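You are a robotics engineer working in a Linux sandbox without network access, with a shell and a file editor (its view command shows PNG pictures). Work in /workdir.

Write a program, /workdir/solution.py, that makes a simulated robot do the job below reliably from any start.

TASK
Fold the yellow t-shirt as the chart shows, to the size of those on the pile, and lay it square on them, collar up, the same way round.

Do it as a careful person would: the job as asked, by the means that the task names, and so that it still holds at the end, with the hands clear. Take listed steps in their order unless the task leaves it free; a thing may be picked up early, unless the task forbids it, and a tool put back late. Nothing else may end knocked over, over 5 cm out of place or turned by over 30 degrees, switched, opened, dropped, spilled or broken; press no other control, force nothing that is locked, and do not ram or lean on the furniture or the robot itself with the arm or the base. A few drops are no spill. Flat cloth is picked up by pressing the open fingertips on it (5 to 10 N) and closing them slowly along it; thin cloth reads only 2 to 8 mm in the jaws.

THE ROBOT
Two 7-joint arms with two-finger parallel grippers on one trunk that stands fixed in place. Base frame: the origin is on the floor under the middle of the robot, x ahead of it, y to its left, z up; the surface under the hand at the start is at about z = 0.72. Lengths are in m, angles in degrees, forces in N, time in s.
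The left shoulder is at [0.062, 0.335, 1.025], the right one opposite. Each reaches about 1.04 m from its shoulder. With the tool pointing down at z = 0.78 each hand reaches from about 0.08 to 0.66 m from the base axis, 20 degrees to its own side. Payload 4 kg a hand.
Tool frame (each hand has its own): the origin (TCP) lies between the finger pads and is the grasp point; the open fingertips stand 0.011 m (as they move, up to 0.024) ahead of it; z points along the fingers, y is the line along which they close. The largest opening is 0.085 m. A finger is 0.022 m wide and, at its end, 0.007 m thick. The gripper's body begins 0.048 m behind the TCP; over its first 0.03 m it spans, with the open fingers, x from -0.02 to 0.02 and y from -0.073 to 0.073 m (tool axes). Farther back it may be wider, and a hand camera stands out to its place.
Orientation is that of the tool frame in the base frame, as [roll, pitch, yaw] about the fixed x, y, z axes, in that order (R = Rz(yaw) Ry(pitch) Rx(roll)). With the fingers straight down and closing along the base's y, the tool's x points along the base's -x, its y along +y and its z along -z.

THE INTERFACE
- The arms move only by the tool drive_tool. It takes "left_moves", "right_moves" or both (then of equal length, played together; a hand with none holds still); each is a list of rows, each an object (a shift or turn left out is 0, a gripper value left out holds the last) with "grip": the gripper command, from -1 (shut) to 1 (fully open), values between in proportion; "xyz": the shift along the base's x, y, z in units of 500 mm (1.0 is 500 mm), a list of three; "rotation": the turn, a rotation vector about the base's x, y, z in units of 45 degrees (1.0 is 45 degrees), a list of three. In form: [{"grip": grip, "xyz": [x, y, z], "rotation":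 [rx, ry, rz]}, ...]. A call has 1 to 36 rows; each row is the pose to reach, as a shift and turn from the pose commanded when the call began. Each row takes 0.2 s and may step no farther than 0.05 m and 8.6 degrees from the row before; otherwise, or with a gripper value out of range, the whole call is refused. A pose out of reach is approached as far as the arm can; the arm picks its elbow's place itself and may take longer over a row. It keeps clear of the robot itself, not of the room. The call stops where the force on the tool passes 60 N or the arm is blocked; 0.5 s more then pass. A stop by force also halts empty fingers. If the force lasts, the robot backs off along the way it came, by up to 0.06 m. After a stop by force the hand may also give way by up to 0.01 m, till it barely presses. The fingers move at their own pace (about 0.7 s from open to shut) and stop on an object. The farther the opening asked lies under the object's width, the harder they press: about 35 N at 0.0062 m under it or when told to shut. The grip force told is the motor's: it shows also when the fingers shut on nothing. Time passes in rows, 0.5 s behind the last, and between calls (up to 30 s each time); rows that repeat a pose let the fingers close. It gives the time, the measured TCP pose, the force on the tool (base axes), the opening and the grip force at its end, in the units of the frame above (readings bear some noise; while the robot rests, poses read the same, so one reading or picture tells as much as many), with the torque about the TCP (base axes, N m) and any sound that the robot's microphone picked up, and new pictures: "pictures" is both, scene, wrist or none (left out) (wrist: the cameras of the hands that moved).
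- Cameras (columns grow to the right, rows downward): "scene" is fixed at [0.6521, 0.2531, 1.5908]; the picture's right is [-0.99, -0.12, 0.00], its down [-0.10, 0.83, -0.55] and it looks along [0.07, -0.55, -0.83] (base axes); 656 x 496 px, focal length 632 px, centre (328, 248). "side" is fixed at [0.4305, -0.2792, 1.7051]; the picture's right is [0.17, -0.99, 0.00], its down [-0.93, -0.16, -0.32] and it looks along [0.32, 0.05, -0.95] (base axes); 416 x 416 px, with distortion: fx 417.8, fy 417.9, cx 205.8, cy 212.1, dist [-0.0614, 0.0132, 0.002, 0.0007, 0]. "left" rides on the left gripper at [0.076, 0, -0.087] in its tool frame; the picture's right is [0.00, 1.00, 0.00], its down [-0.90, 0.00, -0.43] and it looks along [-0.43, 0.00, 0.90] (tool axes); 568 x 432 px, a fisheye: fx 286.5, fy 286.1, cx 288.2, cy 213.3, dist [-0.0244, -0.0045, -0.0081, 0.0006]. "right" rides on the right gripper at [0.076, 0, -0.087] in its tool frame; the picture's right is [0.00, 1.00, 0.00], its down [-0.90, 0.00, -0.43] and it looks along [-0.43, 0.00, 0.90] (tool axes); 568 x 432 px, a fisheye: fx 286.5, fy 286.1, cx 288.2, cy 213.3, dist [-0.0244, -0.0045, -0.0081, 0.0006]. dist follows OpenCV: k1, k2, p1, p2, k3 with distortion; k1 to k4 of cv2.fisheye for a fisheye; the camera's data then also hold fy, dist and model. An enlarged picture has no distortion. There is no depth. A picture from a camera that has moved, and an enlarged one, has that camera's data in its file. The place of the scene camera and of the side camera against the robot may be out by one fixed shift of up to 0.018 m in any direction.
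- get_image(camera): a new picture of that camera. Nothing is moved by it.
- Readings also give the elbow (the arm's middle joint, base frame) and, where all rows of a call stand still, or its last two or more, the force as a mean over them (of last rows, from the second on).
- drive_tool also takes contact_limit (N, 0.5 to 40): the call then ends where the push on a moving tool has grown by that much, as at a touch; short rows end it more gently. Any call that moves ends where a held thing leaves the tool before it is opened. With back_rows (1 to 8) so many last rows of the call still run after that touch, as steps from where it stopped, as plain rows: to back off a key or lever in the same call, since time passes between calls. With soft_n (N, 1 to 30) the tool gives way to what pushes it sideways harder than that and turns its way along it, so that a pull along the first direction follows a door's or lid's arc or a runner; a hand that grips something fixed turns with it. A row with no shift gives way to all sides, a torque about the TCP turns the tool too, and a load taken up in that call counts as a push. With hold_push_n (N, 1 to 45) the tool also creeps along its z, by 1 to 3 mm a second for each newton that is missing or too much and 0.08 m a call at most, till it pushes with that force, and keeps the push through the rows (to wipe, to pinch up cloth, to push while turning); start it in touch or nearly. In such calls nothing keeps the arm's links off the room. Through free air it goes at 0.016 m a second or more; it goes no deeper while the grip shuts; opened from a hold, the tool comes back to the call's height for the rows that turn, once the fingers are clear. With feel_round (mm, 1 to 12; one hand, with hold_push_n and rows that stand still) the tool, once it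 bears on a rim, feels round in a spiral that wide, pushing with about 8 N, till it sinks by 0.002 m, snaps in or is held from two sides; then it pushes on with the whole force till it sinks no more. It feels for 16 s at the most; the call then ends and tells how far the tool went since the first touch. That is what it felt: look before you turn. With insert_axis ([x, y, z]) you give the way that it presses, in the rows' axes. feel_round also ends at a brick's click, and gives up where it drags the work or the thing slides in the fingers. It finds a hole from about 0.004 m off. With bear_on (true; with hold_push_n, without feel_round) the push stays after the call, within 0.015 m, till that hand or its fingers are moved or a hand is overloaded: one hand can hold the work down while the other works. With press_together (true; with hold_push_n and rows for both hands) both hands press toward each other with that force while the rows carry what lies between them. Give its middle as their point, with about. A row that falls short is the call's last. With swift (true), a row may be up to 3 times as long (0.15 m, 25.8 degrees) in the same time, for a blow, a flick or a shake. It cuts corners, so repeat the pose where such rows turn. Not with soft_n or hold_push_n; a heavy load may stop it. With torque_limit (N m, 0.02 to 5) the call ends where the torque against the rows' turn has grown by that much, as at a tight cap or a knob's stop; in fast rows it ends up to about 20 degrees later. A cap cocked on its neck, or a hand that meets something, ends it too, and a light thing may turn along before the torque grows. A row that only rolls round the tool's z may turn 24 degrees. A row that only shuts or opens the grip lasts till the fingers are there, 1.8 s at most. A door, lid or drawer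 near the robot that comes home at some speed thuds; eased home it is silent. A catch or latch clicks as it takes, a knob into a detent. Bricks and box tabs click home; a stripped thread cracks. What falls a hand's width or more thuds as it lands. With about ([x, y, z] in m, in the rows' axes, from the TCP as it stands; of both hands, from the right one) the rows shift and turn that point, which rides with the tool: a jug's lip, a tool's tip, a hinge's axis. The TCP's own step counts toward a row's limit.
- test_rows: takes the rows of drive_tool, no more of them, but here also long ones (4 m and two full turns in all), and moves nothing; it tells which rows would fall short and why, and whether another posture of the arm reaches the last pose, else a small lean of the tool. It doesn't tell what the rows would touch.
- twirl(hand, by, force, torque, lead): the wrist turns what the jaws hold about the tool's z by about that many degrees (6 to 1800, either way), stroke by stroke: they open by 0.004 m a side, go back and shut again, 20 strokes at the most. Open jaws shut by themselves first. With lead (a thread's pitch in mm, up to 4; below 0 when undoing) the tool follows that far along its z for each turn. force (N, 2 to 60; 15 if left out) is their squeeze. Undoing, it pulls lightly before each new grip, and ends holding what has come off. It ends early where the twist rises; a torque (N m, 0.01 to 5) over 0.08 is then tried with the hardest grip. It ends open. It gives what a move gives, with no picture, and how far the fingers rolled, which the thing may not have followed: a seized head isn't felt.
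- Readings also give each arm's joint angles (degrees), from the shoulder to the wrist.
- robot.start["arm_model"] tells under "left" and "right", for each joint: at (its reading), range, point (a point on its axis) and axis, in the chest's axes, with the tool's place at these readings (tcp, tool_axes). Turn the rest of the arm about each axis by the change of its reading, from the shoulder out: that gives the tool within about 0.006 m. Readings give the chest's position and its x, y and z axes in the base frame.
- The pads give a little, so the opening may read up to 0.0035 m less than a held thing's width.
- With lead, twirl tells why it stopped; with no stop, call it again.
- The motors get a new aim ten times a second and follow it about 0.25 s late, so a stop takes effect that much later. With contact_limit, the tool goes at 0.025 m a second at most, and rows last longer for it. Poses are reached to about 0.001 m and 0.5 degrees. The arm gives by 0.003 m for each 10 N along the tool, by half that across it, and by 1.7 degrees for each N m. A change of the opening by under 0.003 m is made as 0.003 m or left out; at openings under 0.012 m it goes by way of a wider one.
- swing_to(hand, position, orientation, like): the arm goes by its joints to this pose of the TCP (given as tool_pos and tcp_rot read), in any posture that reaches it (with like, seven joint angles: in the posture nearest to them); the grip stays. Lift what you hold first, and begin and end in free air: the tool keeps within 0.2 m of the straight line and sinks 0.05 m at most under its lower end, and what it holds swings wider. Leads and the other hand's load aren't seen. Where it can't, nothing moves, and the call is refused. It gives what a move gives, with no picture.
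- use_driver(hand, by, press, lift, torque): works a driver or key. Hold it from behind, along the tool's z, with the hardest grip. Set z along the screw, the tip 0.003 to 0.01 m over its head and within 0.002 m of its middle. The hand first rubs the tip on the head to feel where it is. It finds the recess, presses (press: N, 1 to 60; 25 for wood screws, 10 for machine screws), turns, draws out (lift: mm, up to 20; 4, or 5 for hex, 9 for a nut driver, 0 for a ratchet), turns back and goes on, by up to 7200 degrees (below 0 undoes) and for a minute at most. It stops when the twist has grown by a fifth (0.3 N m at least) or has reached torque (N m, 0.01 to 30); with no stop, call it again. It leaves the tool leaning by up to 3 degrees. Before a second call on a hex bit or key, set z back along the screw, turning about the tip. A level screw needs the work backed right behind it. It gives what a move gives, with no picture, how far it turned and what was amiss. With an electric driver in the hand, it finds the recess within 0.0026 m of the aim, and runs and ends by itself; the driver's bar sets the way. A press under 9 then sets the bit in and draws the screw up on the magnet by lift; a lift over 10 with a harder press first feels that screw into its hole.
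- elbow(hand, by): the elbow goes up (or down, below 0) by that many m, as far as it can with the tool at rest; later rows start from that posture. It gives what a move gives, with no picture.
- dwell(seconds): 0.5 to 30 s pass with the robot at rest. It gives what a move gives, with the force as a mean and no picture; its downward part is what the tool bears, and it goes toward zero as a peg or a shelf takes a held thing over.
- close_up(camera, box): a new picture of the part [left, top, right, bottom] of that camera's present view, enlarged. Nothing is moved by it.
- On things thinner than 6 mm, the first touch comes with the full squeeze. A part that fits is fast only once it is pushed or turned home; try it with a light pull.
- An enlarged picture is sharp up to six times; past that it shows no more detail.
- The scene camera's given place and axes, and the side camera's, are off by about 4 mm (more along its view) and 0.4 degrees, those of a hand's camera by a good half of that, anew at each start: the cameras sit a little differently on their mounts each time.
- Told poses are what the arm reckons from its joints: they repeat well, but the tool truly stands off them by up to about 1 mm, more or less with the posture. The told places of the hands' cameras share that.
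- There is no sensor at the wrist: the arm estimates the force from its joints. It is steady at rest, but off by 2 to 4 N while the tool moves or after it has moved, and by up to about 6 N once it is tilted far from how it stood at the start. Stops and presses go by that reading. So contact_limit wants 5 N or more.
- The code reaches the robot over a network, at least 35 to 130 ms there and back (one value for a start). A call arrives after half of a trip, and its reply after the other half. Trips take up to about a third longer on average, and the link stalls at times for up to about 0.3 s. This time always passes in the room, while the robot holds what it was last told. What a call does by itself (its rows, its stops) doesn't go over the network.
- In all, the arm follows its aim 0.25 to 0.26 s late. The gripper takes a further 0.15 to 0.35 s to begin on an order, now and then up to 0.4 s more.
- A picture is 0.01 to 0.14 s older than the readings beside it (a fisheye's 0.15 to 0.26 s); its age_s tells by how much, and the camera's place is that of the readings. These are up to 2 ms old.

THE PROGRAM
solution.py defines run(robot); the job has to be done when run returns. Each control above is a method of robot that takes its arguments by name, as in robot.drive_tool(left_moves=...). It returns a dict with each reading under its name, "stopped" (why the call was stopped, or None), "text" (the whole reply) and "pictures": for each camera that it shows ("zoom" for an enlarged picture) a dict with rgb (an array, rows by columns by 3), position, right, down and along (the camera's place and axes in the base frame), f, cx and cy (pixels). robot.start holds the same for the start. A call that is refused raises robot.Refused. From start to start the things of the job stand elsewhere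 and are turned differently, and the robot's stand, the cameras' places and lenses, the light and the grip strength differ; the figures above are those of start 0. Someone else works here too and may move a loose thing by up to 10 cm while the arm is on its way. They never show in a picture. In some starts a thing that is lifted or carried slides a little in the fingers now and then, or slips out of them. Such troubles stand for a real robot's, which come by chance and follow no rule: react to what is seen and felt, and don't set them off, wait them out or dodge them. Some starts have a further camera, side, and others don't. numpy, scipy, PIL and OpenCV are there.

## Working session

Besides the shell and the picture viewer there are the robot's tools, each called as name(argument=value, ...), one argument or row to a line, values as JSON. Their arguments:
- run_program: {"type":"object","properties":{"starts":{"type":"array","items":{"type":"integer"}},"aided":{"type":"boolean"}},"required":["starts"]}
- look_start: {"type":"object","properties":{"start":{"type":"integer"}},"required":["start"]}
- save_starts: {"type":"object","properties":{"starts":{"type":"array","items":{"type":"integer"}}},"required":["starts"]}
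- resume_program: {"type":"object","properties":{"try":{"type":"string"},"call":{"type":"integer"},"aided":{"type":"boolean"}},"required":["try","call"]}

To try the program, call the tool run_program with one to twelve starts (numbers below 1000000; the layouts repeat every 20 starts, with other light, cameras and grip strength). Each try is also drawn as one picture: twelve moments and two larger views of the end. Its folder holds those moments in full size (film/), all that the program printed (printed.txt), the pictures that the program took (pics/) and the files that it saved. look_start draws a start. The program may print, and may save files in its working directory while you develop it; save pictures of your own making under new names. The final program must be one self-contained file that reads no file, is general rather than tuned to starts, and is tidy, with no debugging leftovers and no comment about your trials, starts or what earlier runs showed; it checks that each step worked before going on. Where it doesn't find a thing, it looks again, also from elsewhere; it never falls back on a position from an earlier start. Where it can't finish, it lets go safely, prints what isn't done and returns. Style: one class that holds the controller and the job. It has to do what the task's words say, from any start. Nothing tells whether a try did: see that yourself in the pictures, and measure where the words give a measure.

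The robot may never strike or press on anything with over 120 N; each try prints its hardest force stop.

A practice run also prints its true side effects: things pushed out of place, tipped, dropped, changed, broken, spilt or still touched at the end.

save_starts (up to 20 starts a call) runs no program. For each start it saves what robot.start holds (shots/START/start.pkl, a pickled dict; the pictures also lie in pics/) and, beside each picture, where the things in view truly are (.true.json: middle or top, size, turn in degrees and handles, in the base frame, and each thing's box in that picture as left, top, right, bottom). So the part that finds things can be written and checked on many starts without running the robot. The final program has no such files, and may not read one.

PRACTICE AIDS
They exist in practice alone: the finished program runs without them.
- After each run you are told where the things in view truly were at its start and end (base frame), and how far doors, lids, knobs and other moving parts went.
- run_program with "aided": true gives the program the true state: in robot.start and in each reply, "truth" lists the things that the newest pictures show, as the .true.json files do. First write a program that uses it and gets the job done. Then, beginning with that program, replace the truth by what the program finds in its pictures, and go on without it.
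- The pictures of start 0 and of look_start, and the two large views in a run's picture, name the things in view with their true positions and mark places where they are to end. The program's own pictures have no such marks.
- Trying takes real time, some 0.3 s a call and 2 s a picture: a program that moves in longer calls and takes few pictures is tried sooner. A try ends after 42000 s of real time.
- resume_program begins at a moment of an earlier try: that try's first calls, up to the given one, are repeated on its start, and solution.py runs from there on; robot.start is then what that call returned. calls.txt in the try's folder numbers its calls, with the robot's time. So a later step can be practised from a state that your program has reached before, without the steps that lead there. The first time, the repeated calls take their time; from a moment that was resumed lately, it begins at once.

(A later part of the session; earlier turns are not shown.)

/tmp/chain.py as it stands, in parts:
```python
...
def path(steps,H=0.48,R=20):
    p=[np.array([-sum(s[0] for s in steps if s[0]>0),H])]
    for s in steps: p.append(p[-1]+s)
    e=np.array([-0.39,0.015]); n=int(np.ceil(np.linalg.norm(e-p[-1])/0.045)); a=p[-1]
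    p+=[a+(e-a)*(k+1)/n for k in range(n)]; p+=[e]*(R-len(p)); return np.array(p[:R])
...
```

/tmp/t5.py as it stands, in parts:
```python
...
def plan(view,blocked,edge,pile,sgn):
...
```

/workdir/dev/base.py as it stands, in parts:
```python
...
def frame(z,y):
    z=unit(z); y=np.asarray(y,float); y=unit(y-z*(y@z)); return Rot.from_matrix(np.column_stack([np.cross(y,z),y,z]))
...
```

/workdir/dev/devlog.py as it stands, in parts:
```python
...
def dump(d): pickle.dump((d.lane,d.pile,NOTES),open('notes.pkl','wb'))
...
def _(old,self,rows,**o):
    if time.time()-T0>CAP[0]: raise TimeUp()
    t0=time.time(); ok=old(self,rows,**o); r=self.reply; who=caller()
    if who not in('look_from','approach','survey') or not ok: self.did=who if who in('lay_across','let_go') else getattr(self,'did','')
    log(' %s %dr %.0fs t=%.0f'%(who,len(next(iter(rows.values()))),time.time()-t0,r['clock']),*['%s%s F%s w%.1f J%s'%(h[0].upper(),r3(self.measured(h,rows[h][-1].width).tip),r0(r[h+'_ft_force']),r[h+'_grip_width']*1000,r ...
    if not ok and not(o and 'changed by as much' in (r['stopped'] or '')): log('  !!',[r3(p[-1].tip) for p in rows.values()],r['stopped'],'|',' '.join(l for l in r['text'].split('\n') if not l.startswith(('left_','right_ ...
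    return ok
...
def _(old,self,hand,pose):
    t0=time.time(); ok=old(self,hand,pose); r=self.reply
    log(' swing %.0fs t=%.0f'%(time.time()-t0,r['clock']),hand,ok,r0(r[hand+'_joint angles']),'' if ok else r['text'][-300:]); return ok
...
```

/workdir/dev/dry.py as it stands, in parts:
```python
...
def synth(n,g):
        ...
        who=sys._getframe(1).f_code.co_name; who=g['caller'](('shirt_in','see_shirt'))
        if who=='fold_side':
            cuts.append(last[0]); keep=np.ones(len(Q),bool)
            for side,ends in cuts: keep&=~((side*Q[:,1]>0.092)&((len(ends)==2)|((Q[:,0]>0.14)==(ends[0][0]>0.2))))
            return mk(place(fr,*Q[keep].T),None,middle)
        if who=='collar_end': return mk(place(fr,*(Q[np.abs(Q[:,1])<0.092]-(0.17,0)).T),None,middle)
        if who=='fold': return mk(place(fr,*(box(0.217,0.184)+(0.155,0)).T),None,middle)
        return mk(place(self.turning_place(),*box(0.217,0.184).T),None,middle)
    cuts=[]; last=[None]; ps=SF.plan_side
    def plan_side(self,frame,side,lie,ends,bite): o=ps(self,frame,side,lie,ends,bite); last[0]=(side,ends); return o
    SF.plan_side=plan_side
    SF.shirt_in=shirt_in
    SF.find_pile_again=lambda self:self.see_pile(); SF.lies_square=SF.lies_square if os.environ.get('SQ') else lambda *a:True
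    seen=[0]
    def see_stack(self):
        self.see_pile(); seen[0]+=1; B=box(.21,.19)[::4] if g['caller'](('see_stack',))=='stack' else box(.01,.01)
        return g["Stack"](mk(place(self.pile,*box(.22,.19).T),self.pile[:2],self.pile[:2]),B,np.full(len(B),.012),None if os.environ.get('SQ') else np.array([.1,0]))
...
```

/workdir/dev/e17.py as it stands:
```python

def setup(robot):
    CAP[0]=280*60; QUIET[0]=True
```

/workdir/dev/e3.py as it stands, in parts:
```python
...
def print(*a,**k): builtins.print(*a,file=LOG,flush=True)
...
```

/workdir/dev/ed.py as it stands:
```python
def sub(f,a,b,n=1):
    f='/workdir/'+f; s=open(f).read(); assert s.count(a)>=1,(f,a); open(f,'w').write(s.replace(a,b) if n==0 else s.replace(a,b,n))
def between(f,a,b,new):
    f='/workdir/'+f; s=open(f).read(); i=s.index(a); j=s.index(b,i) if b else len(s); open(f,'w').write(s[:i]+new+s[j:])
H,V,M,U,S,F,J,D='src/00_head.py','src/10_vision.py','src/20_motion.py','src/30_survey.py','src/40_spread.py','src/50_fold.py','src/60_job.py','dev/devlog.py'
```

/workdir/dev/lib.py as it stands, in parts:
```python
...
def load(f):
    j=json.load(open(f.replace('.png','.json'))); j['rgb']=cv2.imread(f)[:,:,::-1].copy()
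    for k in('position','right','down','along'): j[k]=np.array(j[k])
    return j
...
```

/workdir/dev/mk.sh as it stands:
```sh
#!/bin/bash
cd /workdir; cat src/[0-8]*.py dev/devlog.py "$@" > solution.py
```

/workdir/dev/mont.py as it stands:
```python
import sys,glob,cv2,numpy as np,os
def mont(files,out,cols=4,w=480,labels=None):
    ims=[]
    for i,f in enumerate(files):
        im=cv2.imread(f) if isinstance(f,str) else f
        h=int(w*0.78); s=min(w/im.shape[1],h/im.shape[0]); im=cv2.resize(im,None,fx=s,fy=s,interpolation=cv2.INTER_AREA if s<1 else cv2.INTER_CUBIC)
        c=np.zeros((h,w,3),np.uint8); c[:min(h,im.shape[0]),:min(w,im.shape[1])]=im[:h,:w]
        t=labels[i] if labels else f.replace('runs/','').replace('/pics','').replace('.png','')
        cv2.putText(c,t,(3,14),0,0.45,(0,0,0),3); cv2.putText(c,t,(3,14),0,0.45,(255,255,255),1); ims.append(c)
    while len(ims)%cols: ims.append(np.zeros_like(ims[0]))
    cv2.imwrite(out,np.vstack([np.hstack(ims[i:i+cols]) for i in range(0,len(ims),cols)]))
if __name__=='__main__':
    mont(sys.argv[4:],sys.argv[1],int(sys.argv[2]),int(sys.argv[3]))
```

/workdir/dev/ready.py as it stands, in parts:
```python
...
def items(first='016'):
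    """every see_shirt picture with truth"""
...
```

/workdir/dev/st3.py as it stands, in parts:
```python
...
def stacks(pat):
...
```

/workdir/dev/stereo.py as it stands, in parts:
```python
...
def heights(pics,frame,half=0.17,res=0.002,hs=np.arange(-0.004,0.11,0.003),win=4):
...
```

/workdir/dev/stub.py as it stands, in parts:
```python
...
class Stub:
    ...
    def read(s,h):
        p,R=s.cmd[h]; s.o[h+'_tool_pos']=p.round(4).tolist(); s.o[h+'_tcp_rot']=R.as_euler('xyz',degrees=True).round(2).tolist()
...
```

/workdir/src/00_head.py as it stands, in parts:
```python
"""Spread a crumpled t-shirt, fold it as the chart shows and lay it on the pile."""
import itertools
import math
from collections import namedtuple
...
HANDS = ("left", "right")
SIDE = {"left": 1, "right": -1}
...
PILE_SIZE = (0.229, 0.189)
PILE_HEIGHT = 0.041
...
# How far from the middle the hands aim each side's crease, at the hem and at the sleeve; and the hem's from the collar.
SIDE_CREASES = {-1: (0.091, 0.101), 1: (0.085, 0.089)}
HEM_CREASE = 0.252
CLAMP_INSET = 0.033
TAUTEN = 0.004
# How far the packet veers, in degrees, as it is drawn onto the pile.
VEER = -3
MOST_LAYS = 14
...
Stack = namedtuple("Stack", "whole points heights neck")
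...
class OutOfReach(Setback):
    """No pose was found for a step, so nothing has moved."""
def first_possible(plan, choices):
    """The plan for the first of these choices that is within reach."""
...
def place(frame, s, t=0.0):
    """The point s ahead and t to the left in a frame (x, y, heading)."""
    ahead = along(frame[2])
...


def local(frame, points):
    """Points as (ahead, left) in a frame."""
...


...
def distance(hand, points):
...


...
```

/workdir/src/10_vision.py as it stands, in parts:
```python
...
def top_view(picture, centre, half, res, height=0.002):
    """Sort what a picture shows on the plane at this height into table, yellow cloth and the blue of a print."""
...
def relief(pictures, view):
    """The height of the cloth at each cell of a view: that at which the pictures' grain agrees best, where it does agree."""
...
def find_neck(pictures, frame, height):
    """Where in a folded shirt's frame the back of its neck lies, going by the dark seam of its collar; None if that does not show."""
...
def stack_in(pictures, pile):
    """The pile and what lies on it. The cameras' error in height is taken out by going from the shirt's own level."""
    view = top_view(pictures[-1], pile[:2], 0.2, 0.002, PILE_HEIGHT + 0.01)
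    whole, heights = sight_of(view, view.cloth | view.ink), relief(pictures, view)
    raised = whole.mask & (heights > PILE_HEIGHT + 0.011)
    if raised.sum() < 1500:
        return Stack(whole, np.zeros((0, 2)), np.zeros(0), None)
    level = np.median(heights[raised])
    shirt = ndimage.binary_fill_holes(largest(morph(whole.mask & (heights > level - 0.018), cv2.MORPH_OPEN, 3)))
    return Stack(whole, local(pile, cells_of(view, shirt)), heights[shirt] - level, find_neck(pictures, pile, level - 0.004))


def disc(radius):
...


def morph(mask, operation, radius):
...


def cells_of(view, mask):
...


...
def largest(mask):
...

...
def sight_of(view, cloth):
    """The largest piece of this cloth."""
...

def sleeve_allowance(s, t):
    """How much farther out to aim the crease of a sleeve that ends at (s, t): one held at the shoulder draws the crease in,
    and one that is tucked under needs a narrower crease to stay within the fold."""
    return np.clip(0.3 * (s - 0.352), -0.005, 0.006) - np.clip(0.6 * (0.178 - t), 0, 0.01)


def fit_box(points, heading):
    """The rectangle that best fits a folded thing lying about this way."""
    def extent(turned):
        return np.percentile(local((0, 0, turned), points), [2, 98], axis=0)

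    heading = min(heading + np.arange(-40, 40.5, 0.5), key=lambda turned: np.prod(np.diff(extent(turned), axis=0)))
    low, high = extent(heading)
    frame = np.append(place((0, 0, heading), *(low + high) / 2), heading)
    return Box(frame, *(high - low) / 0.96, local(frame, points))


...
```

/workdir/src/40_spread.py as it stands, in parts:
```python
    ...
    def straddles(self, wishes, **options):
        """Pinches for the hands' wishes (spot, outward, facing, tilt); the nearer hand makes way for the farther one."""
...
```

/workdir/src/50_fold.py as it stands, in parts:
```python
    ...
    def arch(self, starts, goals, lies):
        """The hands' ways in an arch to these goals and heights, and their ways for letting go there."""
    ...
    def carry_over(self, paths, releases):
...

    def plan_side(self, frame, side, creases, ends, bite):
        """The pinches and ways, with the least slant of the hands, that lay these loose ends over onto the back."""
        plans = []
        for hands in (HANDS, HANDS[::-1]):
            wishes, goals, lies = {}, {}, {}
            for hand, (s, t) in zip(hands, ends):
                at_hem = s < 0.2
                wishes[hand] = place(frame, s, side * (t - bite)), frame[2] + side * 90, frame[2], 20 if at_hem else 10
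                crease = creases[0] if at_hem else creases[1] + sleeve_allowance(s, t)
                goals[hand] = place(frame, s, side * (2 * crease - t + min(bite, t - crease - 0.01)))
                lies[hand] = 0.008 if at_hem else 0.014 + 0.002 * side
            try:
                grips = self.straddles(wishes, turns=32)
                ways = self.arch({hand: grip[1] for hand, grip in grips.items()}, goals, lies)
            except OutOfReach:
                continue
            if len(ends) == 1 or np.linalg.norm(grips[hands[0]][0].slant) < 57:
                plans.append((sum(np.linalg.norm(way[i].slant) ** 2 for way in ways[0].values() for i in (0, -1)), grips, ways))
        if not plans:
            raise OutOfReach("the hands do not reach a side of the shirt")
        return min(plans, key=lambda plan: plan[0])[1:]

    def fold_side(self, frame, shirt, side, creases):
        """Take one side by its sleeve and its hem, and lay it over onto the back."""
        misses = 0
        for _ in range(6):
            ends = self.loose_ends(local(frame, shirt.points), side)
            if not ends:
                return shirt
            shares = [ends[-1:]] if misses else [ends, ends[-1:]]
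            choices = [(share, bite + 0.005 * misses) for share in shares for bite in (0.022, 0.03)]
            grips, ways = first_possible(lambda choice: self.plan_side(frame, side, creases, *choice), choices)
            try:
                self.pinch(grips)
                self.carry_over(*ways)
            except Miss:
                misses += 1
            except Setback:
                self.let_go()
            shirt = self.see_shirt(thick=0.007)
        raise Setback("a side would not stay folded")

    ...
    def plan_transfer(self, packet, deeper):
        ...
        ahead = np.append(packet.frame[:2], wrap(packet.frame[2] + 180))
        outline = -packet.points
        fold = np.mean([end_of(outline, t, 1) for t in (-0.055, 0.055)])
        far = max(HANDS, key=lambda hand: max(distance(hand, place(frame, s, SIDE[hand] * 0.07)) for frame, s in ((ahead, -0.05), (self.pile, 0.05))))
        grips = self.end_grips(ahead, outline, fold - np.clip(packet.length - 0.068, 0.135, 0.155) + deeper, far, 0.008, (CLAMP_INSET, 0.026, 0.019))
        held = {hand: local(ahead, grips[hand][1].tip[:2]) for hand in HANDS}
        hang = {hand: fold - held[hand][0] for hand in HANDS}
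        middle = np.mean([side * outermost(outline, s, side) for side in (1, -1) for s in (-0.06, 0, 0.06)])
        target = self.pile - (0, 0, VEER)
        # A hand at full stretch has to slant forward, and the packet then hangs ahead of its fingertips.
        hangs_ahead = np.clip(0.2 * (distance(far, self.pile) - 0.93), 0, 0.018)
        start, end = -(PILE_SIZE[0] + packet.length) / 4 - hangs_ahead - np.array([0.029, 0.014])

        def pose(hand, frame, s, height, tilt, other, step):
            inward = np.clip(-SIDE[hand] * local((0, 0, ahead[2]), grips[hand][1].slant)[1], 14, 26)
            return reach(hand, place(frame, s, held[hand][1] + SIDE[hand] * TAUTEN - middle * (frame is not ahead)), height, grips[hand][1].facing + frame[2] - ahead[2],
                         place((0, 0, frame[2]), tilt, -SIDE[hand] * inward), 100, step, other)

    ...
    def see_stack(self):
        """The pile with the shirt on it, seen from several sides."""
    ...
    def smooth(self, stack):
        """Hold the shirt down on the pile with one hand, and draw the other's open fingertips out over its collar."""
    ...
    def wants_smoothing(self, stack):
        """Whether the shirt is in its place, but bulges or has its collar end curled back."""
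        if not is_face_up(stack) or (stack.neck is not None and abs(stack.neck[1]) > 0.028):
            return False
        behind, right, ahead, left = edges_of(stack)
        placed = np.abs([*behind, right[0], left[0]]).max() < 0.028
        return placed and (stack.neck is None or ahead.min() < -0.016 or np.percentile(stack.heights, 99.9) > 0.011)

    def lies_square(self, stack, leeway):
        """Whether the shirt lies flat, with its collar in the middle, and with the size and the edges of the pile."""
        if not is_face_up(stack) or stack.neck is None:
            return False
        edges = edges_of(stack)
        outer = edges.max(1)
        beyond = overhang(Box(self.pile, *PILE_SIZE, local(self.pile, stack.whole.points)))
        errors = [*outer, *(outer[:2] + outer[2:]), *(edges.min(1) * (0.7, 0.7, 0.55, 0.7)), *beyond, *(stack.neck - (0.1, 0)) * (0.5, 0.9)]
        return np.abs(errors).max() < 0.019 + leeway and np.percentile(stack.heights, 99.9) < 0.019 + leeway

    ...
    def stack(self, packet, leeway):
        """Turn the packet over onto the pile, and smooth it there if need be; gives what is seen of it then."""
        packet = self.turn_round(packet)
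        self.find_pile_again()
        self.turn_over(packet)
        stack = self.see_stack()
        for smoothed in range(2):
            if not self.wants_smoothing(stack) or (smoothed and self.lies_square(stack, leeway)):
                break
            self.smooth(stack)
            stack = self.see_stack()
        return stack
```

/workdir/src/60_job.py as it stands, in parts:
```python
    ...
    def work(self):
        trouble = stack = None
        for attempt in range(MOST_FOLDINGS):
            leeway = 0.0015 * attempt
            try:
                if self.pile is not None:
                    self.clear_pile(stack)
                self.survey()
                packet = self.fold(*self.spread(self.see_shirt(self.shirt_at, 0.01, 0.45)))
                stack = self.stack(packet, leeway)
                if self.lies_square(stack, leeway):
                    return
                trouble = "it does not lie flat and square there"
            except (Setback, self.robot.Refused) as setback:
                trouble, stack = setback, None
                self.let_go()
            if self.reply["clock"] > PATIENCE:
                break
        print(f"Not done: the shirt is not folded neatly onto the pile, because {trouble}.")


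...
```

```bash
cd /workdir; cat dev/lib.py | head -30; cat > /tmp/sp.py <<'E'
import sys; sys.path.insert(0,'/workdir/dev')
from st3 import *
from multiprocessing import Pool
def one(s):
    P=[load(f) for f in s['files']]
    view=top_view(P[-1],s['pile'][:2],0.2,0.002,PILE_HEIGHT+0.01); whole=sight_of(view,view.cloth|view.ink); h=relief(P,view)
    return s['name'],whole.mask,h,s['over']
if __name__=='__main__':
    R=Pool(8).map(one,stacks('02[0-2]_.*')); pickle.dump(R,open('/tmp/sp.pkl','wb'))
E
nproc; time python3 /tmp/sp.py
cat > /tmp/sp2.py <<'E'
import sys; sys.path.insert(0,'/workdir/dev')
from st3 import *
for name,mask,h,over in pickle.load(open('/tmp/sp.pkl','rb')):
    raised=mask&(h>PILE_HEIGHT+0.011)
    if raised.sum()<1500: continue
    level=np.median(h[raised]); shirt=ndimage.binary_fill_holes(largest(morph(mask&(h>level-0.018),cv2.MORPH_OPEN,3)))
    a=h[shirt]-level; op=ndimage.grey_opening(h,footprint=disc(2))[shirt]-level; op3=ndimage.grey_opening(h,footprint=disc(3))[shirt]-level
    print(name.ljust(10),np.round(1000*np.percentile(a,[100,99.9,99.7,99.5,99])),'op2',np.round(1000*np.percentile(op,[100,99.9])),'op3',np.round(1000*np.percentile(op3,[100,99.9])))
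E
python3 /tmp/sp2.py
```

```text
import glob,json,pickle,sys,time,re,os
for f in sorted(glob.glob('/workdir/src/[0-8]*.py')): pass
exec(''.join(open(f).read() for f in sorted(glob.glob('/workdir/src/[0-8]*.py'))))
sys.path.insert(0,'/workdir/dev')
from mont import mont
np.set_printoptions(suppress=True,linewidth=200,precision=3)
def load(f):
    j=json.load(open(f.replace('.png','.json'))); j['rgb']=cv2.imread(f)[:,:,::-1].copy()
    for k in('position','right','down','along'): j[k]=np.array(j[k])
    return j
def rgbview(p,centre,half,res,height=0.002):
    o=np.asarray(centre,float)-half; st=np.arange(round(2*half/res)+1)*res
    x,y=np.meshgrid(o[0]+st,o[1]+st,indexing='ij'); c,r,seen=project(p,np.dstack([x,y,np.full_like(x,TABLE_Z+height)]))
    return cv2.remap(p['rgb'][:,:,::-1].copy(),c.astype('f4'),r.astype('f4'),cv2.INTER_CUBIC)
def poly(im,view,pts,col,closed=True,th=1):
    cv2.polylines(im,[np.round(16*(np.asarray(pts)-view.origin)/view.res).astype(np.int32)[:,::-1].copy()],closed,col,th,cv2.LINE_AA,4)
def upright(im): return im[::-1,::-1].copy()
def bare():
    d=ShirtFolder.__new__(ShirtFolder); return d
def layout(n):
    for D in sorted(glob.glob('/workdir/runs/*_start*'))[::-1]:
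        if int(D.split('start')[1])%20==n and os.path.exists(D+'/log.txt'):
            L=[l for l in open(D+'/log.txt') if l.startswith('PILE ') and 'LANE' in l]
            if L:
                d=bare(); d.pile,d.edge,d.lane=[np.array(list(map(float,x.split(',')))) for x in re.findall(r'\(([^)]*)\)',L[0])[:3]]; return d
2
022_200.1  [26. 26. 24. 24. 20.] op2 [24. 24.] op3 [24. 24.]
022_200.2  [26. 10. 10. 10. 10.] op2 [10. 10.] op3 [10. 10.]
022_201.1  [22. 22. 20. 20. 18.] op2 [22. 22.] op3 [18. 18.]
022_201.2  [8. 8. 8. 8. 6.] op2 [8. 8.] op3 [8. 8.]
022_202.1  [16. 16. 16. 16. 14.] op2 [16. 16.] op3 [14. 14.]
022_202.2  [32. 32. 30. 30. 20.] op2 [30. 30.] op3 [28. 28.]
022_202.3  [12. 12. 12. 12. 12.] op2 [12. 12.] op3 [12. 12.]
022_203.1  [26. 26. 24. 22. 20.] op2 [24. 24.] op3 [22. 22.]
022_203.2  [8. 8. 8. 8. 8.] op2 [8. 8.] op3 [8. 8.]
022_203.3  [8. 8. 8. 8. 8.] op2 [8. 8.] op3 [8. 8.]
022_204.1  [12. 12. 12. 12. 12.] op2 [12. 12.] op3 [12. 12.]
022_204.2  [8. 8. 8. 8. 8.] op2 [8. 8.] op3 [8. 8.]
022_205.1  [14. 14. 14. 14. 12.] op2 [14. 14.] op3 [14. 14.]
022_205.2  [12. 12. 12. 10. 10.] op2 [12. 12.] op3 [10. 10.]
022_205.3  [12. 12. 10. 10. 10.] op2 [10. 10.] op3 [10. 10.]
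022_205.4  [12. 12. 12. 12. 12.] op2 [12. 12.] op3 [12. 12.]
022_205.5  [12. 12. 12. 12. 10.] op2 [12. 12.] op3 [12. 12.]
022_206.1  [14. 14. 12. 12. 11.] op2 [12. 12.] op3 [12. 12.]
022_206.2  [10. 10. 10.  8.  8.] op2 [8. 8.] op3 [8. 8.]
022_209.1  [24. 24. 22. 21. 20.] op2 [22. 22.] op3 [20. 20.]
022_209.2  [12. 12. 10. 10. 10.] op2 [10. 10.] op3 [10. 10.]
022_209.3  [20. 20. 20. 18. 16.] op2 [20. 20.] op3 [16. 16.]
022_209.4  [12. 10. 10. 10. 10.] op2 [10. 10.] op3 [8. 8.]
022_209.5  [10. 10. 10. 10.  8.] op2 [10. 10.] op3 [8. 8.]
022_214.1  [50. 13. 12. 10.  8.] op2 [12. 12.] op3 [10. 10.]
022_214.2  [50. 48. 16. 14. 12.] op2 [14. 14.] op3 [14. 14.]
022_214.3  [54. 48. 16. 14. 12.] op2 [14. 14.] op3 [12. 12.]
022_214.4  [22. 20. 20. 20. 16.] op2 [20. 20.] op3 [20. 20.]
022_214.5  [12. 12. 12. 12. 12.] op2 [12. 12.] op3 [12. 12.]
022_215.1  [8. 8. 8. 8. 6.] op2 [8. 8.] op3 [8. 8.]
022_216.1  [16. 16. 16. 16. 14.] op2 [16. 16.] op3 [14. 14.]
022_216.2  [14. 14. 14. 14. 14.] op2 [14. 14.] op3 [14. 14.]
022_216.3  [10. 10. 10. 10. 10.] op2 [10. 10.] op3 [10. 10.]
022_217.1  [12. 12. 10. 10. 10.] op2 [10. 10.] op3 [10. 10.]
real	0m13.909s
user	0m25.115s
sys	0m0.465s
```

```bash
cd /workdir; PYTHONPATH=dev python3 - <<'E'
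from ed import *
sub(H,'import itertools\n','import functools\nimport itertools\n')
sub(H,'SIDE_CREASES = {-1: (0.091, 0.101), 1: (0.085, 0.089)}','SIDE_CREASES = {-1: (0.091, 0.099), 1: (0.085, 0.093)}')
sub(H,'''CLAMP_INSET = 0.033''','''# The opening of fingers that have pinched a sleeve's end and no more.
ONE_PINCH = 0.0026
CLAMP_INSET = 0.033''')
sub(H,'''# How far the packet veers, in degrees, as it is drawn onto the pile.
VEER = -3''','''# How far the packet veers, in degrees, as it is drawn onto the pile, by the hand that has to stretch more.
VEER = {"left": -2.5, "right": 0}''')
between(V,'def sleeve_allowance','def fit_box','''def landing(t, crease, bite):
    """How far from the middle to lay down an end that lies at t and is pinched this far in, to get this crease."""
    return 2 * crease - t + min(bite, t - crease - 0.01)


def sleeve_landing(t, crease, bite, askew, thickness):
    """The same for a sleeve. One that is tucked under needs a narrower crease to stay within the fold, and fingers
    that are turned toward the hem, or have gathered much cloth, draw the crease in."""
    plain = landing(t, crease - np.clip(0.6 * (0.178 - t), 0, 0.01), bite)
    return plain + np.clip(0.0006 * max(askew, 0) + 12 * (thickness - ONE_PINCH), -0.01, np.clip(0.062 - plain, 0, 0.048))


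''')
sub(V,'''    return Stack(whole, local(pile, cells_of(view, shirt)), heights[shirt] - level, find_neck(pictures, pile, level - 0.004))''',
'''    without_specks = ndimage.grey_opening(heights, footprint=disc(2))
    return Stack(whole, local(pile, cells_of(view, shirt)), without_specks[shirt] - level, find_neck(pictures, pile, level - 0.004))''')
between(F,'    def plan_side','    def fold_side(','''    def side_arch(self, frame, side, creases, ends, bite, grips, thicknesses):
        """The ways that lay the end in each hand, pinched so thick, over onto the back."""
        goals, lies = {}, {}
        for hand, (s, t) in ends.items():
            if s < 0.2:
                out, lies[hand] = landing(t, creases[0], bite), 0.008
            else:
                askew = side * (grips[hand][1].facing - frame[2])
                out, lies[hand] = sleeve_landing(t, creases[1], bite, askew, thicknesses.get(hand, ONE_PINCH)), 0.014 + 0.002 * side
            goals[hand] = place(frame, s, side * out)
        return self.arch({hand: grip[1] for hand, grip in grips.items()}, goals, lies)

    def plan_side(self, frame, side, creases, ends, bite):
        """The pinches at these loose ends with the least slant of the hands, and their ways as a function of what they gather."""
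        plans = []
        for hands in (HANDS, HANDS[::-1]):
            taken = dict(zip(hands, ends))
            try:
                grips = self.straddles({hand: (place(frame, s, side * (t - bite)), frame[2] + side * 90, frame[2], 20 if s < 0.2 else 10)
                                        for hand, (s, t) in taken.items()}, turns=32)
                ways = functools.partial(self.side_arch, frame, side, creases, taken, bite, grips)
                paths = ways({})[0].values()
            except OutOfReach:
                continue
            if len(ends) == 1 or np.linalg.norm(grips[hands[0]][0].slant) < 57:
                plans.append((sum(np.linalg.norm(path[i].slant) ** 2 for path in paths for i in (0, -1)), grips, ways))
        if not plans:
            raise OutOfReach("the hands do not reach a side of the shirt")
        return min(plans, key=lambda plan: plan[0])[1:]

''')
sub(F,'''                self.carry_over(*ways)
            except Miss:
                misses += 1''','''                self.carry_over(*first_possible(ways, [{hand: self.reply[hand + "_grip_width"] for hand in grips}, {}]))
            except Miss:
                misses += 1''')
between(F,'        target = self.pile - (0, 0, VEER)','        def pose(hand, frame, s, height','''        # A hand at full stretch has to slant forward, and the packet then hangs ahead of its fingertips and to its side.
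        hangs_off = np.clip(0.12 * (distance(far, self.pile) - 0.93), 0, 0.01)
        target = np.append(place(self.pile, -hangs_off, -0.6 * SIDE[far] * hangs_off), self.pile[2] - VEER[far])
        start, end = -(PILE_SIZE[0] + packet.length) / 4 - np.array([0.029, 0.014])

''')
sub(F,'np.percentile(stack.heights, 99.9) > 0.011','stack.heights.max() > 0.011')
sub(F,'''*(stack.neck - (0.1, 0)) * (0.5, 0.9)]
        return np.abs(errors).max() < 0.019 + leeway and np.percentile(stack.heights, 99.9) < 0.019 + leeway''','''*(stack.neck - (0.1, 0)) * (0.55, 1)]
        return np.abs(errors).max() < 0.021 + leeway and stack.heights.max() < 0.019 + leeway''')
sub(F,'(0.7, 0.7, 0.55, 0.7)','(0.75, 0.75, 0.6, 0.75)')
sub(F,'''            self.smooth(stack)
            stack = self.see_stack()
        return stack''','''            self.smooth(stack)
            neck, stack = stack.neck, self.see_stack()
            if stack.neck is None:
                stack = stack._replace(neck=neck)
        return stack''')
sub(J,'leeway = 0.0015 * attempt','leeway = 0.001 * min(attempt, 3)')
E
grep -n "heights" src/*.py; grep -h "^OVER" runs/022_start*/log.txt | cut -c1-220
```

```text
src/00_head.py:67:# heights over the shirt's mean level; and the place of its neck, if that shows.
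src/00_head.py:68:Stack = namedtuple("Stack", "whole points heights neck")
src/10_vision.py:70:    heights = np.arange(0.02, 0.13, 0.002)
src/10_vision.py:72:    for height in heights:
src/10_vision.py:77:    return ndimage.median_filter(np.where(np.max(agreement, 0) > 0.25, heights[np.argmax(agreement, 0)], 0.0), 3)
src/10_vision.py:102:    whole, heights = sight_of(view, view.cloth | view.ink), relief(pictures, view)
src/10_vision.py:103:    raised = whole.mask & (heights > PILE_HEIGHT + 0.011)
src/10_vision.py:106:    level = np.median(heights[raised])
src/10_vision.py:107:    shirt = ndimage.binary_fill_holes(largest(morph(whole.mask & (heights > level - 0.018), cv2.MORPH_OPEN, 3)))
src/10_vision.py:108:    without_specks = ndimage.grey_opening(heights, footprint=disc(2))
src/50_fold.py:5:        """The hands' ways in an arch to these goals and heights, and their ways for letting go there."""
src/50_fold.py:311:        return placed and (stack.neck is None or ahead.min() < -0.016 or stack.heights.max() > 0.011)
src/50_fold.py:321:        return np.abs(errors).max() < 0.021 + leeway and stack.heights.max() < 0.019 + leeway
src/50_fold.py:334:                self.lay_across(spot, PILE_HEIGHT + 0.03 + np.percentile(stack.heights, 95))
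OVER (4,-6,-16,13) True 8632 H (20,26,26) edges (3,-0,-9,-9,-22,-27,10,-5) neck (92,-11) smooth True square [False, False, False] 86 min
OVER (3,-5,-9,12) True 9549 H (10,10,26) edges (1,-1,-9,-5,1,-3,10,-1) neck (99,1) smooth False square [True, True, True] 96 min
OVER (-5,3,-7,3) True 9286 H (18,22,22) edges (-10,-7,1,-2,-8,-4,-4,-0) neck (90,-4) smooth True square [False, True, True] 109 min
OVER (-5,2,-9,3) True 9617 H (6,8,8) edges (-6,-7,0,-1,-0,-3,-3,-0) neck (93,1) smooth False square [True, True, True] 117 min
OVER (3,7,-9,11) True 9327 H (14,16,16) edges (2,1,-4,4,-17,-13,-3,5) neck (86,37) smooth False square [False, False, False] 86 min
OVER (-4,-4,-14,-7) True 0 97 min
OVER (-4,0,-7,3) True 9025 H (20,32,32) edges (-12,-9,0,-10,-19,-1,1,-1) neck (94,8) smooth True square [False, False, False] 169 min
OVER (-5,2,-6,2) True 9539 H (12,12,12) edges (-11,-9,0,-2,3,1,0,1) neck (97,5) smooth True square [True, True, True] 177 min
OVER (18,-4,-17,6) True 8673 H (20,26,26) edges (15,15,-4,-3,-49,-13,-0,-14) neck None smooth True square [False, False, False] 131 min
OVER (19,-4,-16,5) True 9515 H (8,8,8) edges (18,15,-4,-3,-18,-14,-0,-5) neck (74,1) smooth True square [False, True, True] 137 min
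OVER (19,-3,-16,5) True 9527 H (8,8,8) edges (16,15,-4,-4,-17,-14,-0,-5) neck (73,2) smooth True square [False, True, True] 143 min
OVER (-6,-6,-16,-7) True 0 152 min
OVER (-5,-6,-17,-7) True 0 238 min
OVER (7,8,-10,7) True 9351 H (12,12,12) edges (5,-2,-9,7,-20,-2,1,4) neck (71,-2) smooth True square [True, True, True] 106 min
OVER (6,8,-11,6) True 9430 H (8,8,8) edges (5,-2,-10,7,-12,-2,1,3) neck (76,-3) smooth False square [True, True, True] 115 min
OVER (-6,-4,9,2) True 9498 H (12,14,14) edges (-6,-8,-3,-10,-1,11,-1,-5) neck (81,-3) smooth True square [True, True, True] 95 min
OVER (-6,-4,9,3) True 9530 H (10,12,12) edges (-8,-13,-3,-6,17,19,-1,-10) neck None smooth True square [False, False, False] 104 min
OVER (-7,-4,9,3) True 9540 H (10,12,12) edges (-8,-11,-3,-6,14,18,-1,-10) neck (129,-22) smooth True square [False, True, True] 111 min
OVER (-6,-5,-16,-7) True 0 120 min
OVER (1,5,-5,12) True 8871 H (12,12,12) edges (0,-4,-2,3,4,-2,-16,-1) neck (99,2) smooth True square [True, True, True] 194 min
OVER (3,5,-6,11) True 8981 H (10,12,12) edges (1,-3,-2,2,4,-4,-16,0) neck (101,4) smooth True square [True, True, True] 200 min
OVER (5,12,-10,-6) True 9421 H (12,14,14) edges (-4,5,11,4,-1,-24,-8,-9) neck (88,-5) smooth True square [True, True, True] 108 min
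OVER (4,11,-10,-6) True 9549 H (8,10,10) edges (-4,4,11,4,0,-15,-7,-6) neck (91,-5) smooth False square [True, True, True] 116 min
OVER (-6,21,-11,-3) True 9258 H (20,24,24) edges (-8,-9,21,7,-17,-20,-11,-3) neck (94,1) smooth True square [False, False, True] 111 min
OVER (-6,20,5,-2) True 10090 H (10,10,12) edges (-9,-9,20,9,12,2,-11,-1) neck (98,2) smooth False square [False, True, True] 118 min
OVER (-6,-9,-14,-4) True 0 124 min
OVER (1,23,-14,5) True 10035 H (16,20,22) edges (-3,1,21,7,-9,-17,-3,5) neck (99,2) smooth True square [False, False, False] 190 min
OVER (2,23,-12,6) True 10246 H (10,12,12) edges (-1,1,21,7,-3,-12,-3,6) neck (81,0) smooth True square [False, False, False] 197 min
OVER (2,23,-12,6) True 10218 H (8,10,10) edges (-1,1,21,7,-3,-13,-4,6) neck (81,-1) smooth False square [False, False, False] 203 min
OVER (-6,-9,-13,-5) True 0 209 min
OVER (-4,3,-4,6) True 9616 H (8,14,50) edges (-9,-7,1,-3,-18,5,1,1) neck (82,10) smooth True square [True, True, True] 90 min
OVER (-1,3,-5,6) True 9800 H (12,46,50) edges (-7,-5,-0,-2,-13,5,-0,2) neck (87,10) smooth True square [False, False, False] 98 min
OVER (-1,2,-4,6) True 9801 H (12,48,52) edges (-1,-4,-1,-3,-13,6,-0,2) neck (86,10) smooth True square [False, False, False] 107 min
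OVER (-4,-5,-15,-6) True 0 116 min
OVER (-0,-4,-6,4) True 8648 H (16,20,22) edges (-9,-8,-11,-10,-5,-31,2,-2) neck (93,3) smooth True square [False, True, True] 187 min
OVER (1,-4,-7,2) True 9119 H (12,12,12) edges (-11,-8,-12,-9,-0,-2,1,-2) neck (94,6) smooth True square [True, True, True] 195 min
OVER (8,4,-12,5) True 9952 H (6,8,8) edges (1,1,-0,1,-8,-8,2,5) neck (88,11) smooth False square [True, True, True] 106 min
OVER (6,-1,-17,5) True 9154 H (14,16,16) edges (-1,7,-8,-7,-13,-11,-4,5) neck (76,31) smooth False square [False, False, False] 103 min
OVER (-7,-10,-17,-8) True 0 115 min
OVER (2,6,-11,11) True 9229 H (14,14,16) edges (-9,3,4,-9,-13,-3,-6,11) neck (83,40) smooth False square [False, False, False] 180 min
OVER (-8,-11,-17,-8) True 0 187 min
OVER (8,-0,-17,6) True 8685 H (10,10,12) edges (-0,7,-8,-9,-23,-12,-12,6) neck (82,16) smooth True square [True, True, True] 277 min
OVER (3,-3,-2,8) True 9462 H (10,10,12) edges (2,0,-9,-8,-6,7,3,3) neck (100,3) smooth False square [True, True, True] 95 min
```

```bash
cd /workdir; for d in runs/022_start*; do echo "$(basename $d): $(grep -E '^(HOLD|SETBACK|FIT|OVER|TIMEUP|END)' $d/log.txt | awk '/^HOLD/{printf "%s(%s) ", $2,$8} /^SETBACK/{printf "[%s] ", substr($0,9,28)} /^FIT/{printf "{%s e%s h%s} ", $2,$6,$8} /^OVER/{printf "| "} /^(TIMEUP|END)/{printf "%s",$0}')"; echo "   t=$(grep -o 't=[0-9]*' $d/log.txt | tail -1)"; done
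```

```text
022_start200: H(0.28) T(0.30) F(0.69) {True e0.0064 h0.013} | | END 96 min
   t=t=245
022_start201: H(0.28) T(0.32) F(0.72) {False e0.0080 h0.017} T(0.83) F(0.87) {True e0.0067 h0.014} | | END 117 min
   t=t=346
022_start202: H(0.27) {False e0.0147 h0.038} T(0.34) F(0.58) {True e0.0069 h0.016} | | N(0.29) N(0.37) N(0.53) T(0.58) F(0.74) {False e0.0094 h0.007} T(0.96) {False e0.0095 h0.041} F(0.86) {True e0.0075 h0.005} | | END 177 min
   t=t=598
022_start203: H(0.28) T(0.24) F(0.66) {False e0.0088 h0.028} T(0.65) {False e0.0113 h0.049} F(0.71) {False e0.0073 h0.036} T(0.61) {False e0.0076 h0.043} F(0.72) {False e0.0075 h0.028} T(0.67) {False e0.0088 h0.046} F(0.73) {True e0.0076 h0.021} | | | | N(0.18) N(0.33) N(0.66) N(0.45) N(0.38) N(0.39) N(0.31) N(0.37) N(0.49) N(0.43) N(0.39) T(0.57) [the fingers have missed the ] T(0.58) F(0.73) [the shirt would not lie flat] | {False e0.0060 h0.037} F(0.63) {False e0.0064 h0.047} T(0.65) {False e0.0058 h0.024} F(0.75) {False e0.0112 h0.052} T(0.61) F(0.76) {False e0.0078 h0.048} T(0.57) {False e0.0059 h0.038} F(0.76) TIMEUP
   t=t=1132
022_start204: H(0.28) {False e0.0141 h0.079} T(0.34) F(0.49) {False e0.0074 h0.026} T(0.64) {False e0.0062 h0.049} F(0.77) {True e0.0066 h0.012} | | END 115 min
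   t=t=322
022_start205: H(0.28) T(0.28) F(0.62) {True e0.0059 h0.015} | | | | N(0.31) N(0.22) T(0.82) [the fingers have missed the ] T(0.77) F(0.69) {False e0.0078 h0.009} N(0.87) {False e0.0065 h0.015} T(0.91) F(0.75) {True e0.0085 h0.011} | | END 200 min
   t=t=709
022_start206: H(0.27) T(0.33) N(0.36) N(0.35) {False e0.0051 h0.052} T(0.76) F(0.70) {True e0.0063 h0.015} | | END 116 min
   t=t=316
022_start209: slide(0.27) H(0.28) T(0.34) F(0.56) {False e0.0077 h0.028} F(0.75) {False e0.0062 h0.036} F(0.72) {False e0.0067 h0.022} F(0.79) {True e0.0071 h0.013} | | | N(0.22) N(0.38) slide(0.43) N(0.29) N(0.37) T(0.50) F(0.73) {True e0.0044 h0.020} | | | | N(0.21) slide(0.36) N(0.39) N(0.40) T(0.75) [the fingers have missed the ] T(0.76) {False e0.0128 h0.037} F(0.87) {False e0.0071 h0.030} N(0.71) T(0.67) F(0.65) {True e0.0070 h0.015} TIMEUP
   t=t=1082
022_start214: H(0.27) T(0.25) F(0.68) {True e0.0056 h0.012} | | | | N(0.21) [the fingers have missed the ] N(0.24) N(0.34) N(0.31) N(0.41) {False e0.0125 h0.018} F(0.61) {False e0.0087 h0.034} T(0.63) {False e0.0089 h0.062} F(0.76) {True e0.0061 h0.013} | | END 195 min
   t=t=700
022_start215: H(0.27) T(0.33) F(0.73) {False e0.0074 h0.019} T(0.91) {False e0.0135 h0.041} F(0.71) {True e0.0071 h0.009} | END 106 min
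   t=t=282
022_start216: H(0.26) T(0.35) F(0.74) {False e0.0066 h0.026} F(0.86) {True e0.0054 h0.019} | | N(0.24) N(0.34) N(0.42) N(0.38) T(0.58) F(0.78) {True e0.0066 h0.019} | | N(0.20) N(0.39) N(0.43) N(0.39) {False e0.0127 h0.020} N(0.63) {False e0.0069 h0.016} N(0.80) {False e0.0090 h0.010} N(0.73) T(0.64) F(0.75) {True e0.0063 h0.014} | TIMEUP
   t=t=1031
022_start217: H(0.28) T(0.34) F(0.57) {True e0.0066 h0.021} | END 95 min
   t=t=246
```

```bash
cd /workdir; sed -i 's/    cuts=\[\]; last=\[None\]; ps=SF.plan_side/    cuts=[]; last=[None]; ps=SF.plan_side/' dev/dry.py; dev/mk.sh dev/e17.py; time (python3 dev/dry.py 0 1 2 3 4 5 6 7 8 9 > /tmp/d1.txt 2>&1 & python3 dev/dry.py 10 11 12 13 14 15 16 17 18 19 > /tmp/d2.txt 2>&1; wait); cat /tmp/d1.txt /tmp/d2.txt
```

```text
0 t 181 emin -0.60 gap -0.012 at 90 [] 0 [] [' (.535,.000,.000) SHIRT (.672,-.122)\n']
1 t 203 emin -0.74 gap 0.025 at 199 [] 0 [] [' (.595,-.315,16.000) SHIRT (.615,-.241)\n']
2 t 167 emin -0.39 gap 0.022 at 157 [] 0 [] [' (.545,.290,.000) SHIRT (.693,.316)\n']
3 t 204 emin -0.78 gap 0.030 at 195 [] 0 [] [' (.640,-.335,12.000) SHIRT (.724,-.341)\n']
4 t 204 emin -0.81 gap 0.019 at 193 [] 0 [] [' (.600,-.305,16.000) SHIRT (.617,-.265)\n']
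5 t 190 emin -0.68 gap -0.006 at 112 [] 0 [] [' (.620,-.290,20.000) SHIRT (.695,-.236)\n']
6 t 172 emin -0.48 gap 0.011 at 90 [] 0 [] [' (.550,.075,8.000) SHIRT (.652,-.071)\n']
7 t 169 emin -0.51 gap -0.009 at 87 [] 0 [] [' (.550,.075,8.000) SHIRT (.658,.034)\n']
8 t 171 emin -0.46 gap -0.008 at 87 [] 0 [] [' (.540,.095,4.000) SHIRT (.623,-.036)\n']
9 t 183 emin -0.38 gap 0.025 at 174 [] 0 [] [' (.530,.375,.000) SHIRT (.729,.417)\n']
10 t 172 emin -0.48 gap -0.009 at 91 [] 0 [] [' (.535,.165,4.000) SHIRT (.686,-.057)\n']
11 t 178 emin -0.35 gap 0.005 at 168 [] 0 [] [' (.510,.275,.000) SHIRT (.662,.235)\n']
12 t 167 emin -0.37 gap -0.003 at 86 [] 0 [] [' (.555,.200,.000) SHIRT (.725,.224)\n']
13 t 195 emin -0.73 gap 0.025 at 184 [] 0 [] [' (.605,-.305,20.000) SHIRT (.701,-.236)\n']
14 t 184 emin -0.39 gap -0.015 at 174 [] 0 [] [' (.490,.405,.000) SHIRT (.654,.417)\n']
15 t 183 emin -0.40 gap 0.004 at 76 [] 0 [] [' (.495,.390,.000) SHIRT (.658,.394)\n']
16 t 180 emin -0.36 gap 0.021 at 170 [] 0 [] [' (.480,.435,.000) SHIRT (.674,.356)\n']
17 t 204 emin -0.69 gap 0.025 at 194 [] 0 [] [' (.640,-.265,16.000) SHIRT (.647,-.207)\n']
18 t 168 emin -0.38 gap 0.010 at 87 [] 0 [] [' (.520,.265,.000) SHIRT (.611,.307)\n']
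19 t 171 emin -0.38 gap 0.002 at 86 [] 0 [] [' (.515,.260,.000) SHIRT (.658,.213)\n']
real	1m4.951s
user	2m2.422s
sys	0m2.816s
```

```bash
cd /workdir; cat src/[0-8]*.py > solution.py; python3 - <<'E'
import ast,re
s=open('/workdir/solution.py').read(); t=ast.parse(s)
names=[n.name for n in ast.walk(t) if isinstance(n,(ast.FunctionDef,ast.ClassDef))]+[x.id for n in t.body if isinstance(n,ast.Assign) for tg in n.targets for x in ast.walk(tg) if isinstance(x,ast.Name)]
print('unused:',[n for n in names if len(re.findall(r'\b'+n+r'\b',s))<2], 'lines',s.count('\n'),'longest',max(map(len,s.split('\n'))))
print([l for l in s.split('\n') if re.search(r'open\(|print\(|truth|pickle|debug|trial',l)])
print([l.strip() for l in s.split('\n') if l.strip().startswith('#')])
exec(s)
for a in [(0.198,0.099,0.022,0,0.0026),(0.198,0.099,0.022,32,0.0048),(0.216,0.099,0.022,32,0.0036),(0.174,0.093,0.022,0,0.0041),(0.12,0.093,0.022,0,0.004),(0.2,0.093,0.022,0,0.0016),(0.2,0.093,0.022,0,0.012)]: print(a,round(float(sleeve_landing(*a)),4))
E
diff <(cat old/src22/[0-8]*.py) solution.py
```

```text
unused: ['run', '__init__'] lines 1507 longest 170
['        print(f"Not done: the shirt is not folded neatly onto the pile, because {trouble}.")']
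["# The left half of a folded shirt's outline, as (toward the collar, to the left) from its middle.", "# How far from the middle the hands aim each side's crease, at the hem and at the sleeve; and the hem's from the collar.", "# The opening of fingers that have pinched a sleeve's end and no more.", '# How far the packet veers, in degrees, as it is drawn onto the pile, by the hand that has to stretch more.', '# After so many seconds, no new folding is begun.', "# The left half of the flat shirt's body, as (from the hem, from the middle): hem, armpit, shoulder, collar.", '# The outline round the neck: distances from its middle, and how far ahead the cloth reaches there.', "# A hand's pose: the point between its fingertips; the heading of its camera when it stands upright; its slant", '# (where the fingers point, as a level vector in degrees); its opening; the longest step of a row on the way there.', '# The table seen from straight above, as masks on a grid whose cell [i, j] lies at origin + res * (i, j).', "# The shirt in such a view: its mask, the places of the mask's cells, its area and the place of its print, if that shows.", "# A folded shirt: the rectangle that it fills, and the places (ahead, left) of its cells in that rectangle's frame.", "# The pile with the shirt on it: the sight of the whole; the places of the shirt's cells in the pile's frame, and their", "# heights over the shirt's mean level; and the place of its neck, if that shows.", '# A way of spreading the shirt by two corners: how far in from their tips they are pinched and how far the inner finger', '# draws; how far the hands turn toward each other, and part as they let go; half their greatest distance; where in the', '# lane the near end comes to lie; whether the hands lay the shirt away from the robot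; and how far they first swing it out.', "# Ways of letting go, as rows of (way onward, rise, opening): one strokes the cloth's edge down, one lets it drop.", '# ---- pictures ----', '# ---- moving the arms ----', '# ---- finding the table, the pile and the shirt ----', '# ---- taking hold of cloth and letting go ----', '# ---- spreading the shirt ----', '# ---- folding ----', '# ---- turning it over onto the pile ----', '# A hand at full stretch has to slant forward, and the packet then hangs ahead of its fingertips and to its side.', '# ---- the job ----']
(0.198, 0.099, 0.022, 0, 0.0026) 0.022
(0.198, 0.099, 0.022, 32, 0.0048) 0.062
(0.216, 0.099, 0.022, 32, 0.0036) 0.0352
(0.174, 0.093, 0.022, 0, 0.0041) 0.0472
(0.12, 0.093, 0.022, 0, 0.004) 0.068
(0.2, 0.093, 0.022, 0, 0.0016) -0.002
(0.2, 0.093, 0.022, 0, 0.012) 0.056
1a2
> import functools
34c35
< SIDE_CREASES = {-1: (0.091, 0.101), 1: (0.085, 0.089)}
---
> SIDE_CREASES = {-1: (0.091, 0.099), 1: (0.085, 0.093)}
35a37,38
> # The opening of fingers that have pinched a sleeve's end and no more.
> ONE_PINCH = 0.0026
38,39c41,42
< # How far the packet veers, in degrees, as it is drawn onto the pile.
< VEER = -3
---
> # How far the packet veers, in degrees, as it is drawn onto the pile, by the hand that has to stretch more.
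> VEER = {"left": -2.5, "right": 0}
349c352,353
<     return Stack(whole, local(pile, cells_of(view, shirt)), heights[shirt] - level, find_neck(pictures, pile, level - 0.004))
---
>     without_specks = ndimage.grey_opening(heights, footprint=disc(2))
>     return Stack(whole, local(pile, cells_of(view, shirt)), without_specks[shirt] - level, find_neck(pictures, pile, level - 0.004))
582,585c586,595
< def sleeve_allowance(s, t):
<     """How much farther out to aim the crease of a sleeve that ends at (s, t): one held at the shoulder draws the crease in,
<     and one that is tucked under needs a narrower crease to stay within the fold."""
<     return np.clip(0.3 * (s - 0.352), -0.005, 0.006) - np.clip(0.6 * (0.178 - t), 0, 0.01)
---
> def landing(t, crease, bite):
>     """How far from the middle to lay down an end that lies at t and is pinched this far in, to get this crease."""
>     return 2 * crease - t + min(bite, t - crease - 0.01)
> 
> 
> def sleeve_landing(t, crease, bite, askew, thickness):
>     """The same for a sleeve. One that is tucked under needs a narrower crease to stay within the fold, and fingers
>     that are turned toward the hem, or have gathered much cloth, draw the crease in."""
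>     plain = landing(t, crease - np.clip(0.6 * (0.178 - t), 0, 0.01), bite)
>     return plain + np.clip(0.0006 * max(askew, 0) + 12 * (thickness - ONE_PINCH), -0.01, np.clip(0.062 - plain, 0, 0.048))
1155a1166,1177
>     def side_arch(self, frame, side, creases, ends, bite, grips, thicknesses):
>         """The ways that lay the end in each hand, pinched so thick, over onto the back."""
>         goals, lies = {}, {}
>         for hand, (s, t) in ends.items():
>             if s < 0.2:
>                 out, lies[hand] = landing(t, creases[0], bite), 0.008
>             else:
>                 askew = side * (grips[hand][1].facing - frame[2])
>                 out, lies[hand] = sleeve_landing(t, creases[1], bite, askew, thicknesses.get(hand, ONE_PINCH)), 0.014 + 0.002 * side
>             goals[hand] = place(frame, s, side * out)
>         return self.arch({hand: grip[1] for hand, grip in grips.items()}, goals, lies)
> 
1157c1179
<         """The pinches and ways, with the least slant of the hands, that lay these loose ends over onto the back."""
---
>         """The pinches at these loose ends with the least slant of the hands, and their ways as a function of what they gather."""
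1160,1166c1182
<             wishes, goals, lies = {}, {}, {}
<             for hand, (s, t) in zip(hands, ends):
<                 at_hem = s < 0.2
<                 wishes[hand] = place(frame, s, side * (t - bite)), frame[2] + side * 90, frame[2], 20 if at_hem else 10
<                 crease = creases[0] if at_hem else creases[1] + sleeve_allowance(s, t)
<                 goals[hand] = place(frame, s, side * (2 * crease - t + min(bite, t - crease - 0.01)))
<                 lies[hand] = 0.008 if at_hem else 0.014 + 0.002 * side
---
>             taken = dict(zip(hands, ends))
1168,1169c1184,1187
<                 grips = self.straddles(wishes, turns=32)
<                 ways = self.arch({hand: grip[1] for hand, grip in grips.items()}, goals, lies)
---
>                 grips = self.straddles({hand: (place(frame, s, side * (t - bite)), frame[2] + side * 90, frame[2], 20 if s < 0.2 else 10)
>                                         for hand, (s, t) in taken.items()}, turns=32)
>                 ways = functools.partial(self.side_arch, frame, side, creases, taken, bite, grips)
>                 paths = ways({})[0].values()
1173c1191
<                 plans.append((sum(np.linalg.norm(way[i].slant) ** 2 for way in ways[0].values() for i in (0, -1)), grips, ways))
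---
>                 plans.append((sum(np.linalg.norm(path[i].slant) ** 2 for path in paths for i in (0, -1)), grips, ways))
1190c1208
<                 self.carry_over(*ways)
---
>                 self.carry_over(*first_possible(ways, [{hand: self.reply[hand + "_grip_width"] for hand in grips}, {}]))
1324,1327c1342,1345
<         target = self.pile - (0, 0, VEER)
<         # A hand at full stretch has to slant forward, and the packet then hangs ahead of its fingertips.
<         hangs_ahead = np.clip(0.2 * (distance(far, self.pile) - 0.93), 0, 0.018)
<         start, end = -(PILE_SIZE[0] + packet.length) / 4 - hangs_ahead - np.array([0.029, 0.014])
---
>         # A hand at full stretch has to slant forward, and the packet then hangs ahead of its fingertips and to its side.
>         hangs_off = np.clip(0.12 * (distance(far, self.pile) - 0.93), 0, 0.01)
>         target = np.append(place(self.pile, -hangs_off, -0.6 * SIDE[far] * hangs_off), self.pile[2] - VEER[far])
>         start, end = -(PILE_SIZE[0] + packet.length) / 4 - np.array([0.029, 0.014])
1421c1439
<         return placed and (stack.neck is None or ahead.min() < -0.016 or np.percentile(stack.heights, 99.9) > 0.011)
---
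>         return placed and (stack.neck is None or ahead.min() < -0.016 or stack.heights.max() > 0.011)
1430,1431c1448,1449
<         errors = [*outer, *(outer[:2] + outer[2:]), *(edges.min(1) * (0.7, 0.7, 0.55, 0.7)), *beyond, *(stack.neck - (0.1, 0)) * (0.5, 0.9)]
<         return np.abs(errors).max() < 0.019 + leeway and np.percentile(stack.heights, 99.9) < 0.019 + leeway
---
>         errors = [*outer, *(outer[:2] + outer[2:]), *(edges.min(1) * (0.75, 0.75, 0.6, 0.75)), *beyond, *(stack.neck - (0.1, 0)) * (0.55, 1)]
>         return np.abs(errors).max() < 0.021 + leeway and stack.heights.max() < 0.019 + leeway
1460c1478,1480
<             stack = self.see_stack()
---
>             neck, stack = stack.neck, self.see_stack()
>             if stack.neck is None:
>                 stack = stack._replace(neck=neck)
1468c1488
<             leeway = 0.0015 * attempt
---
>             leeway = 0.001 * min(attempt, 3)
```

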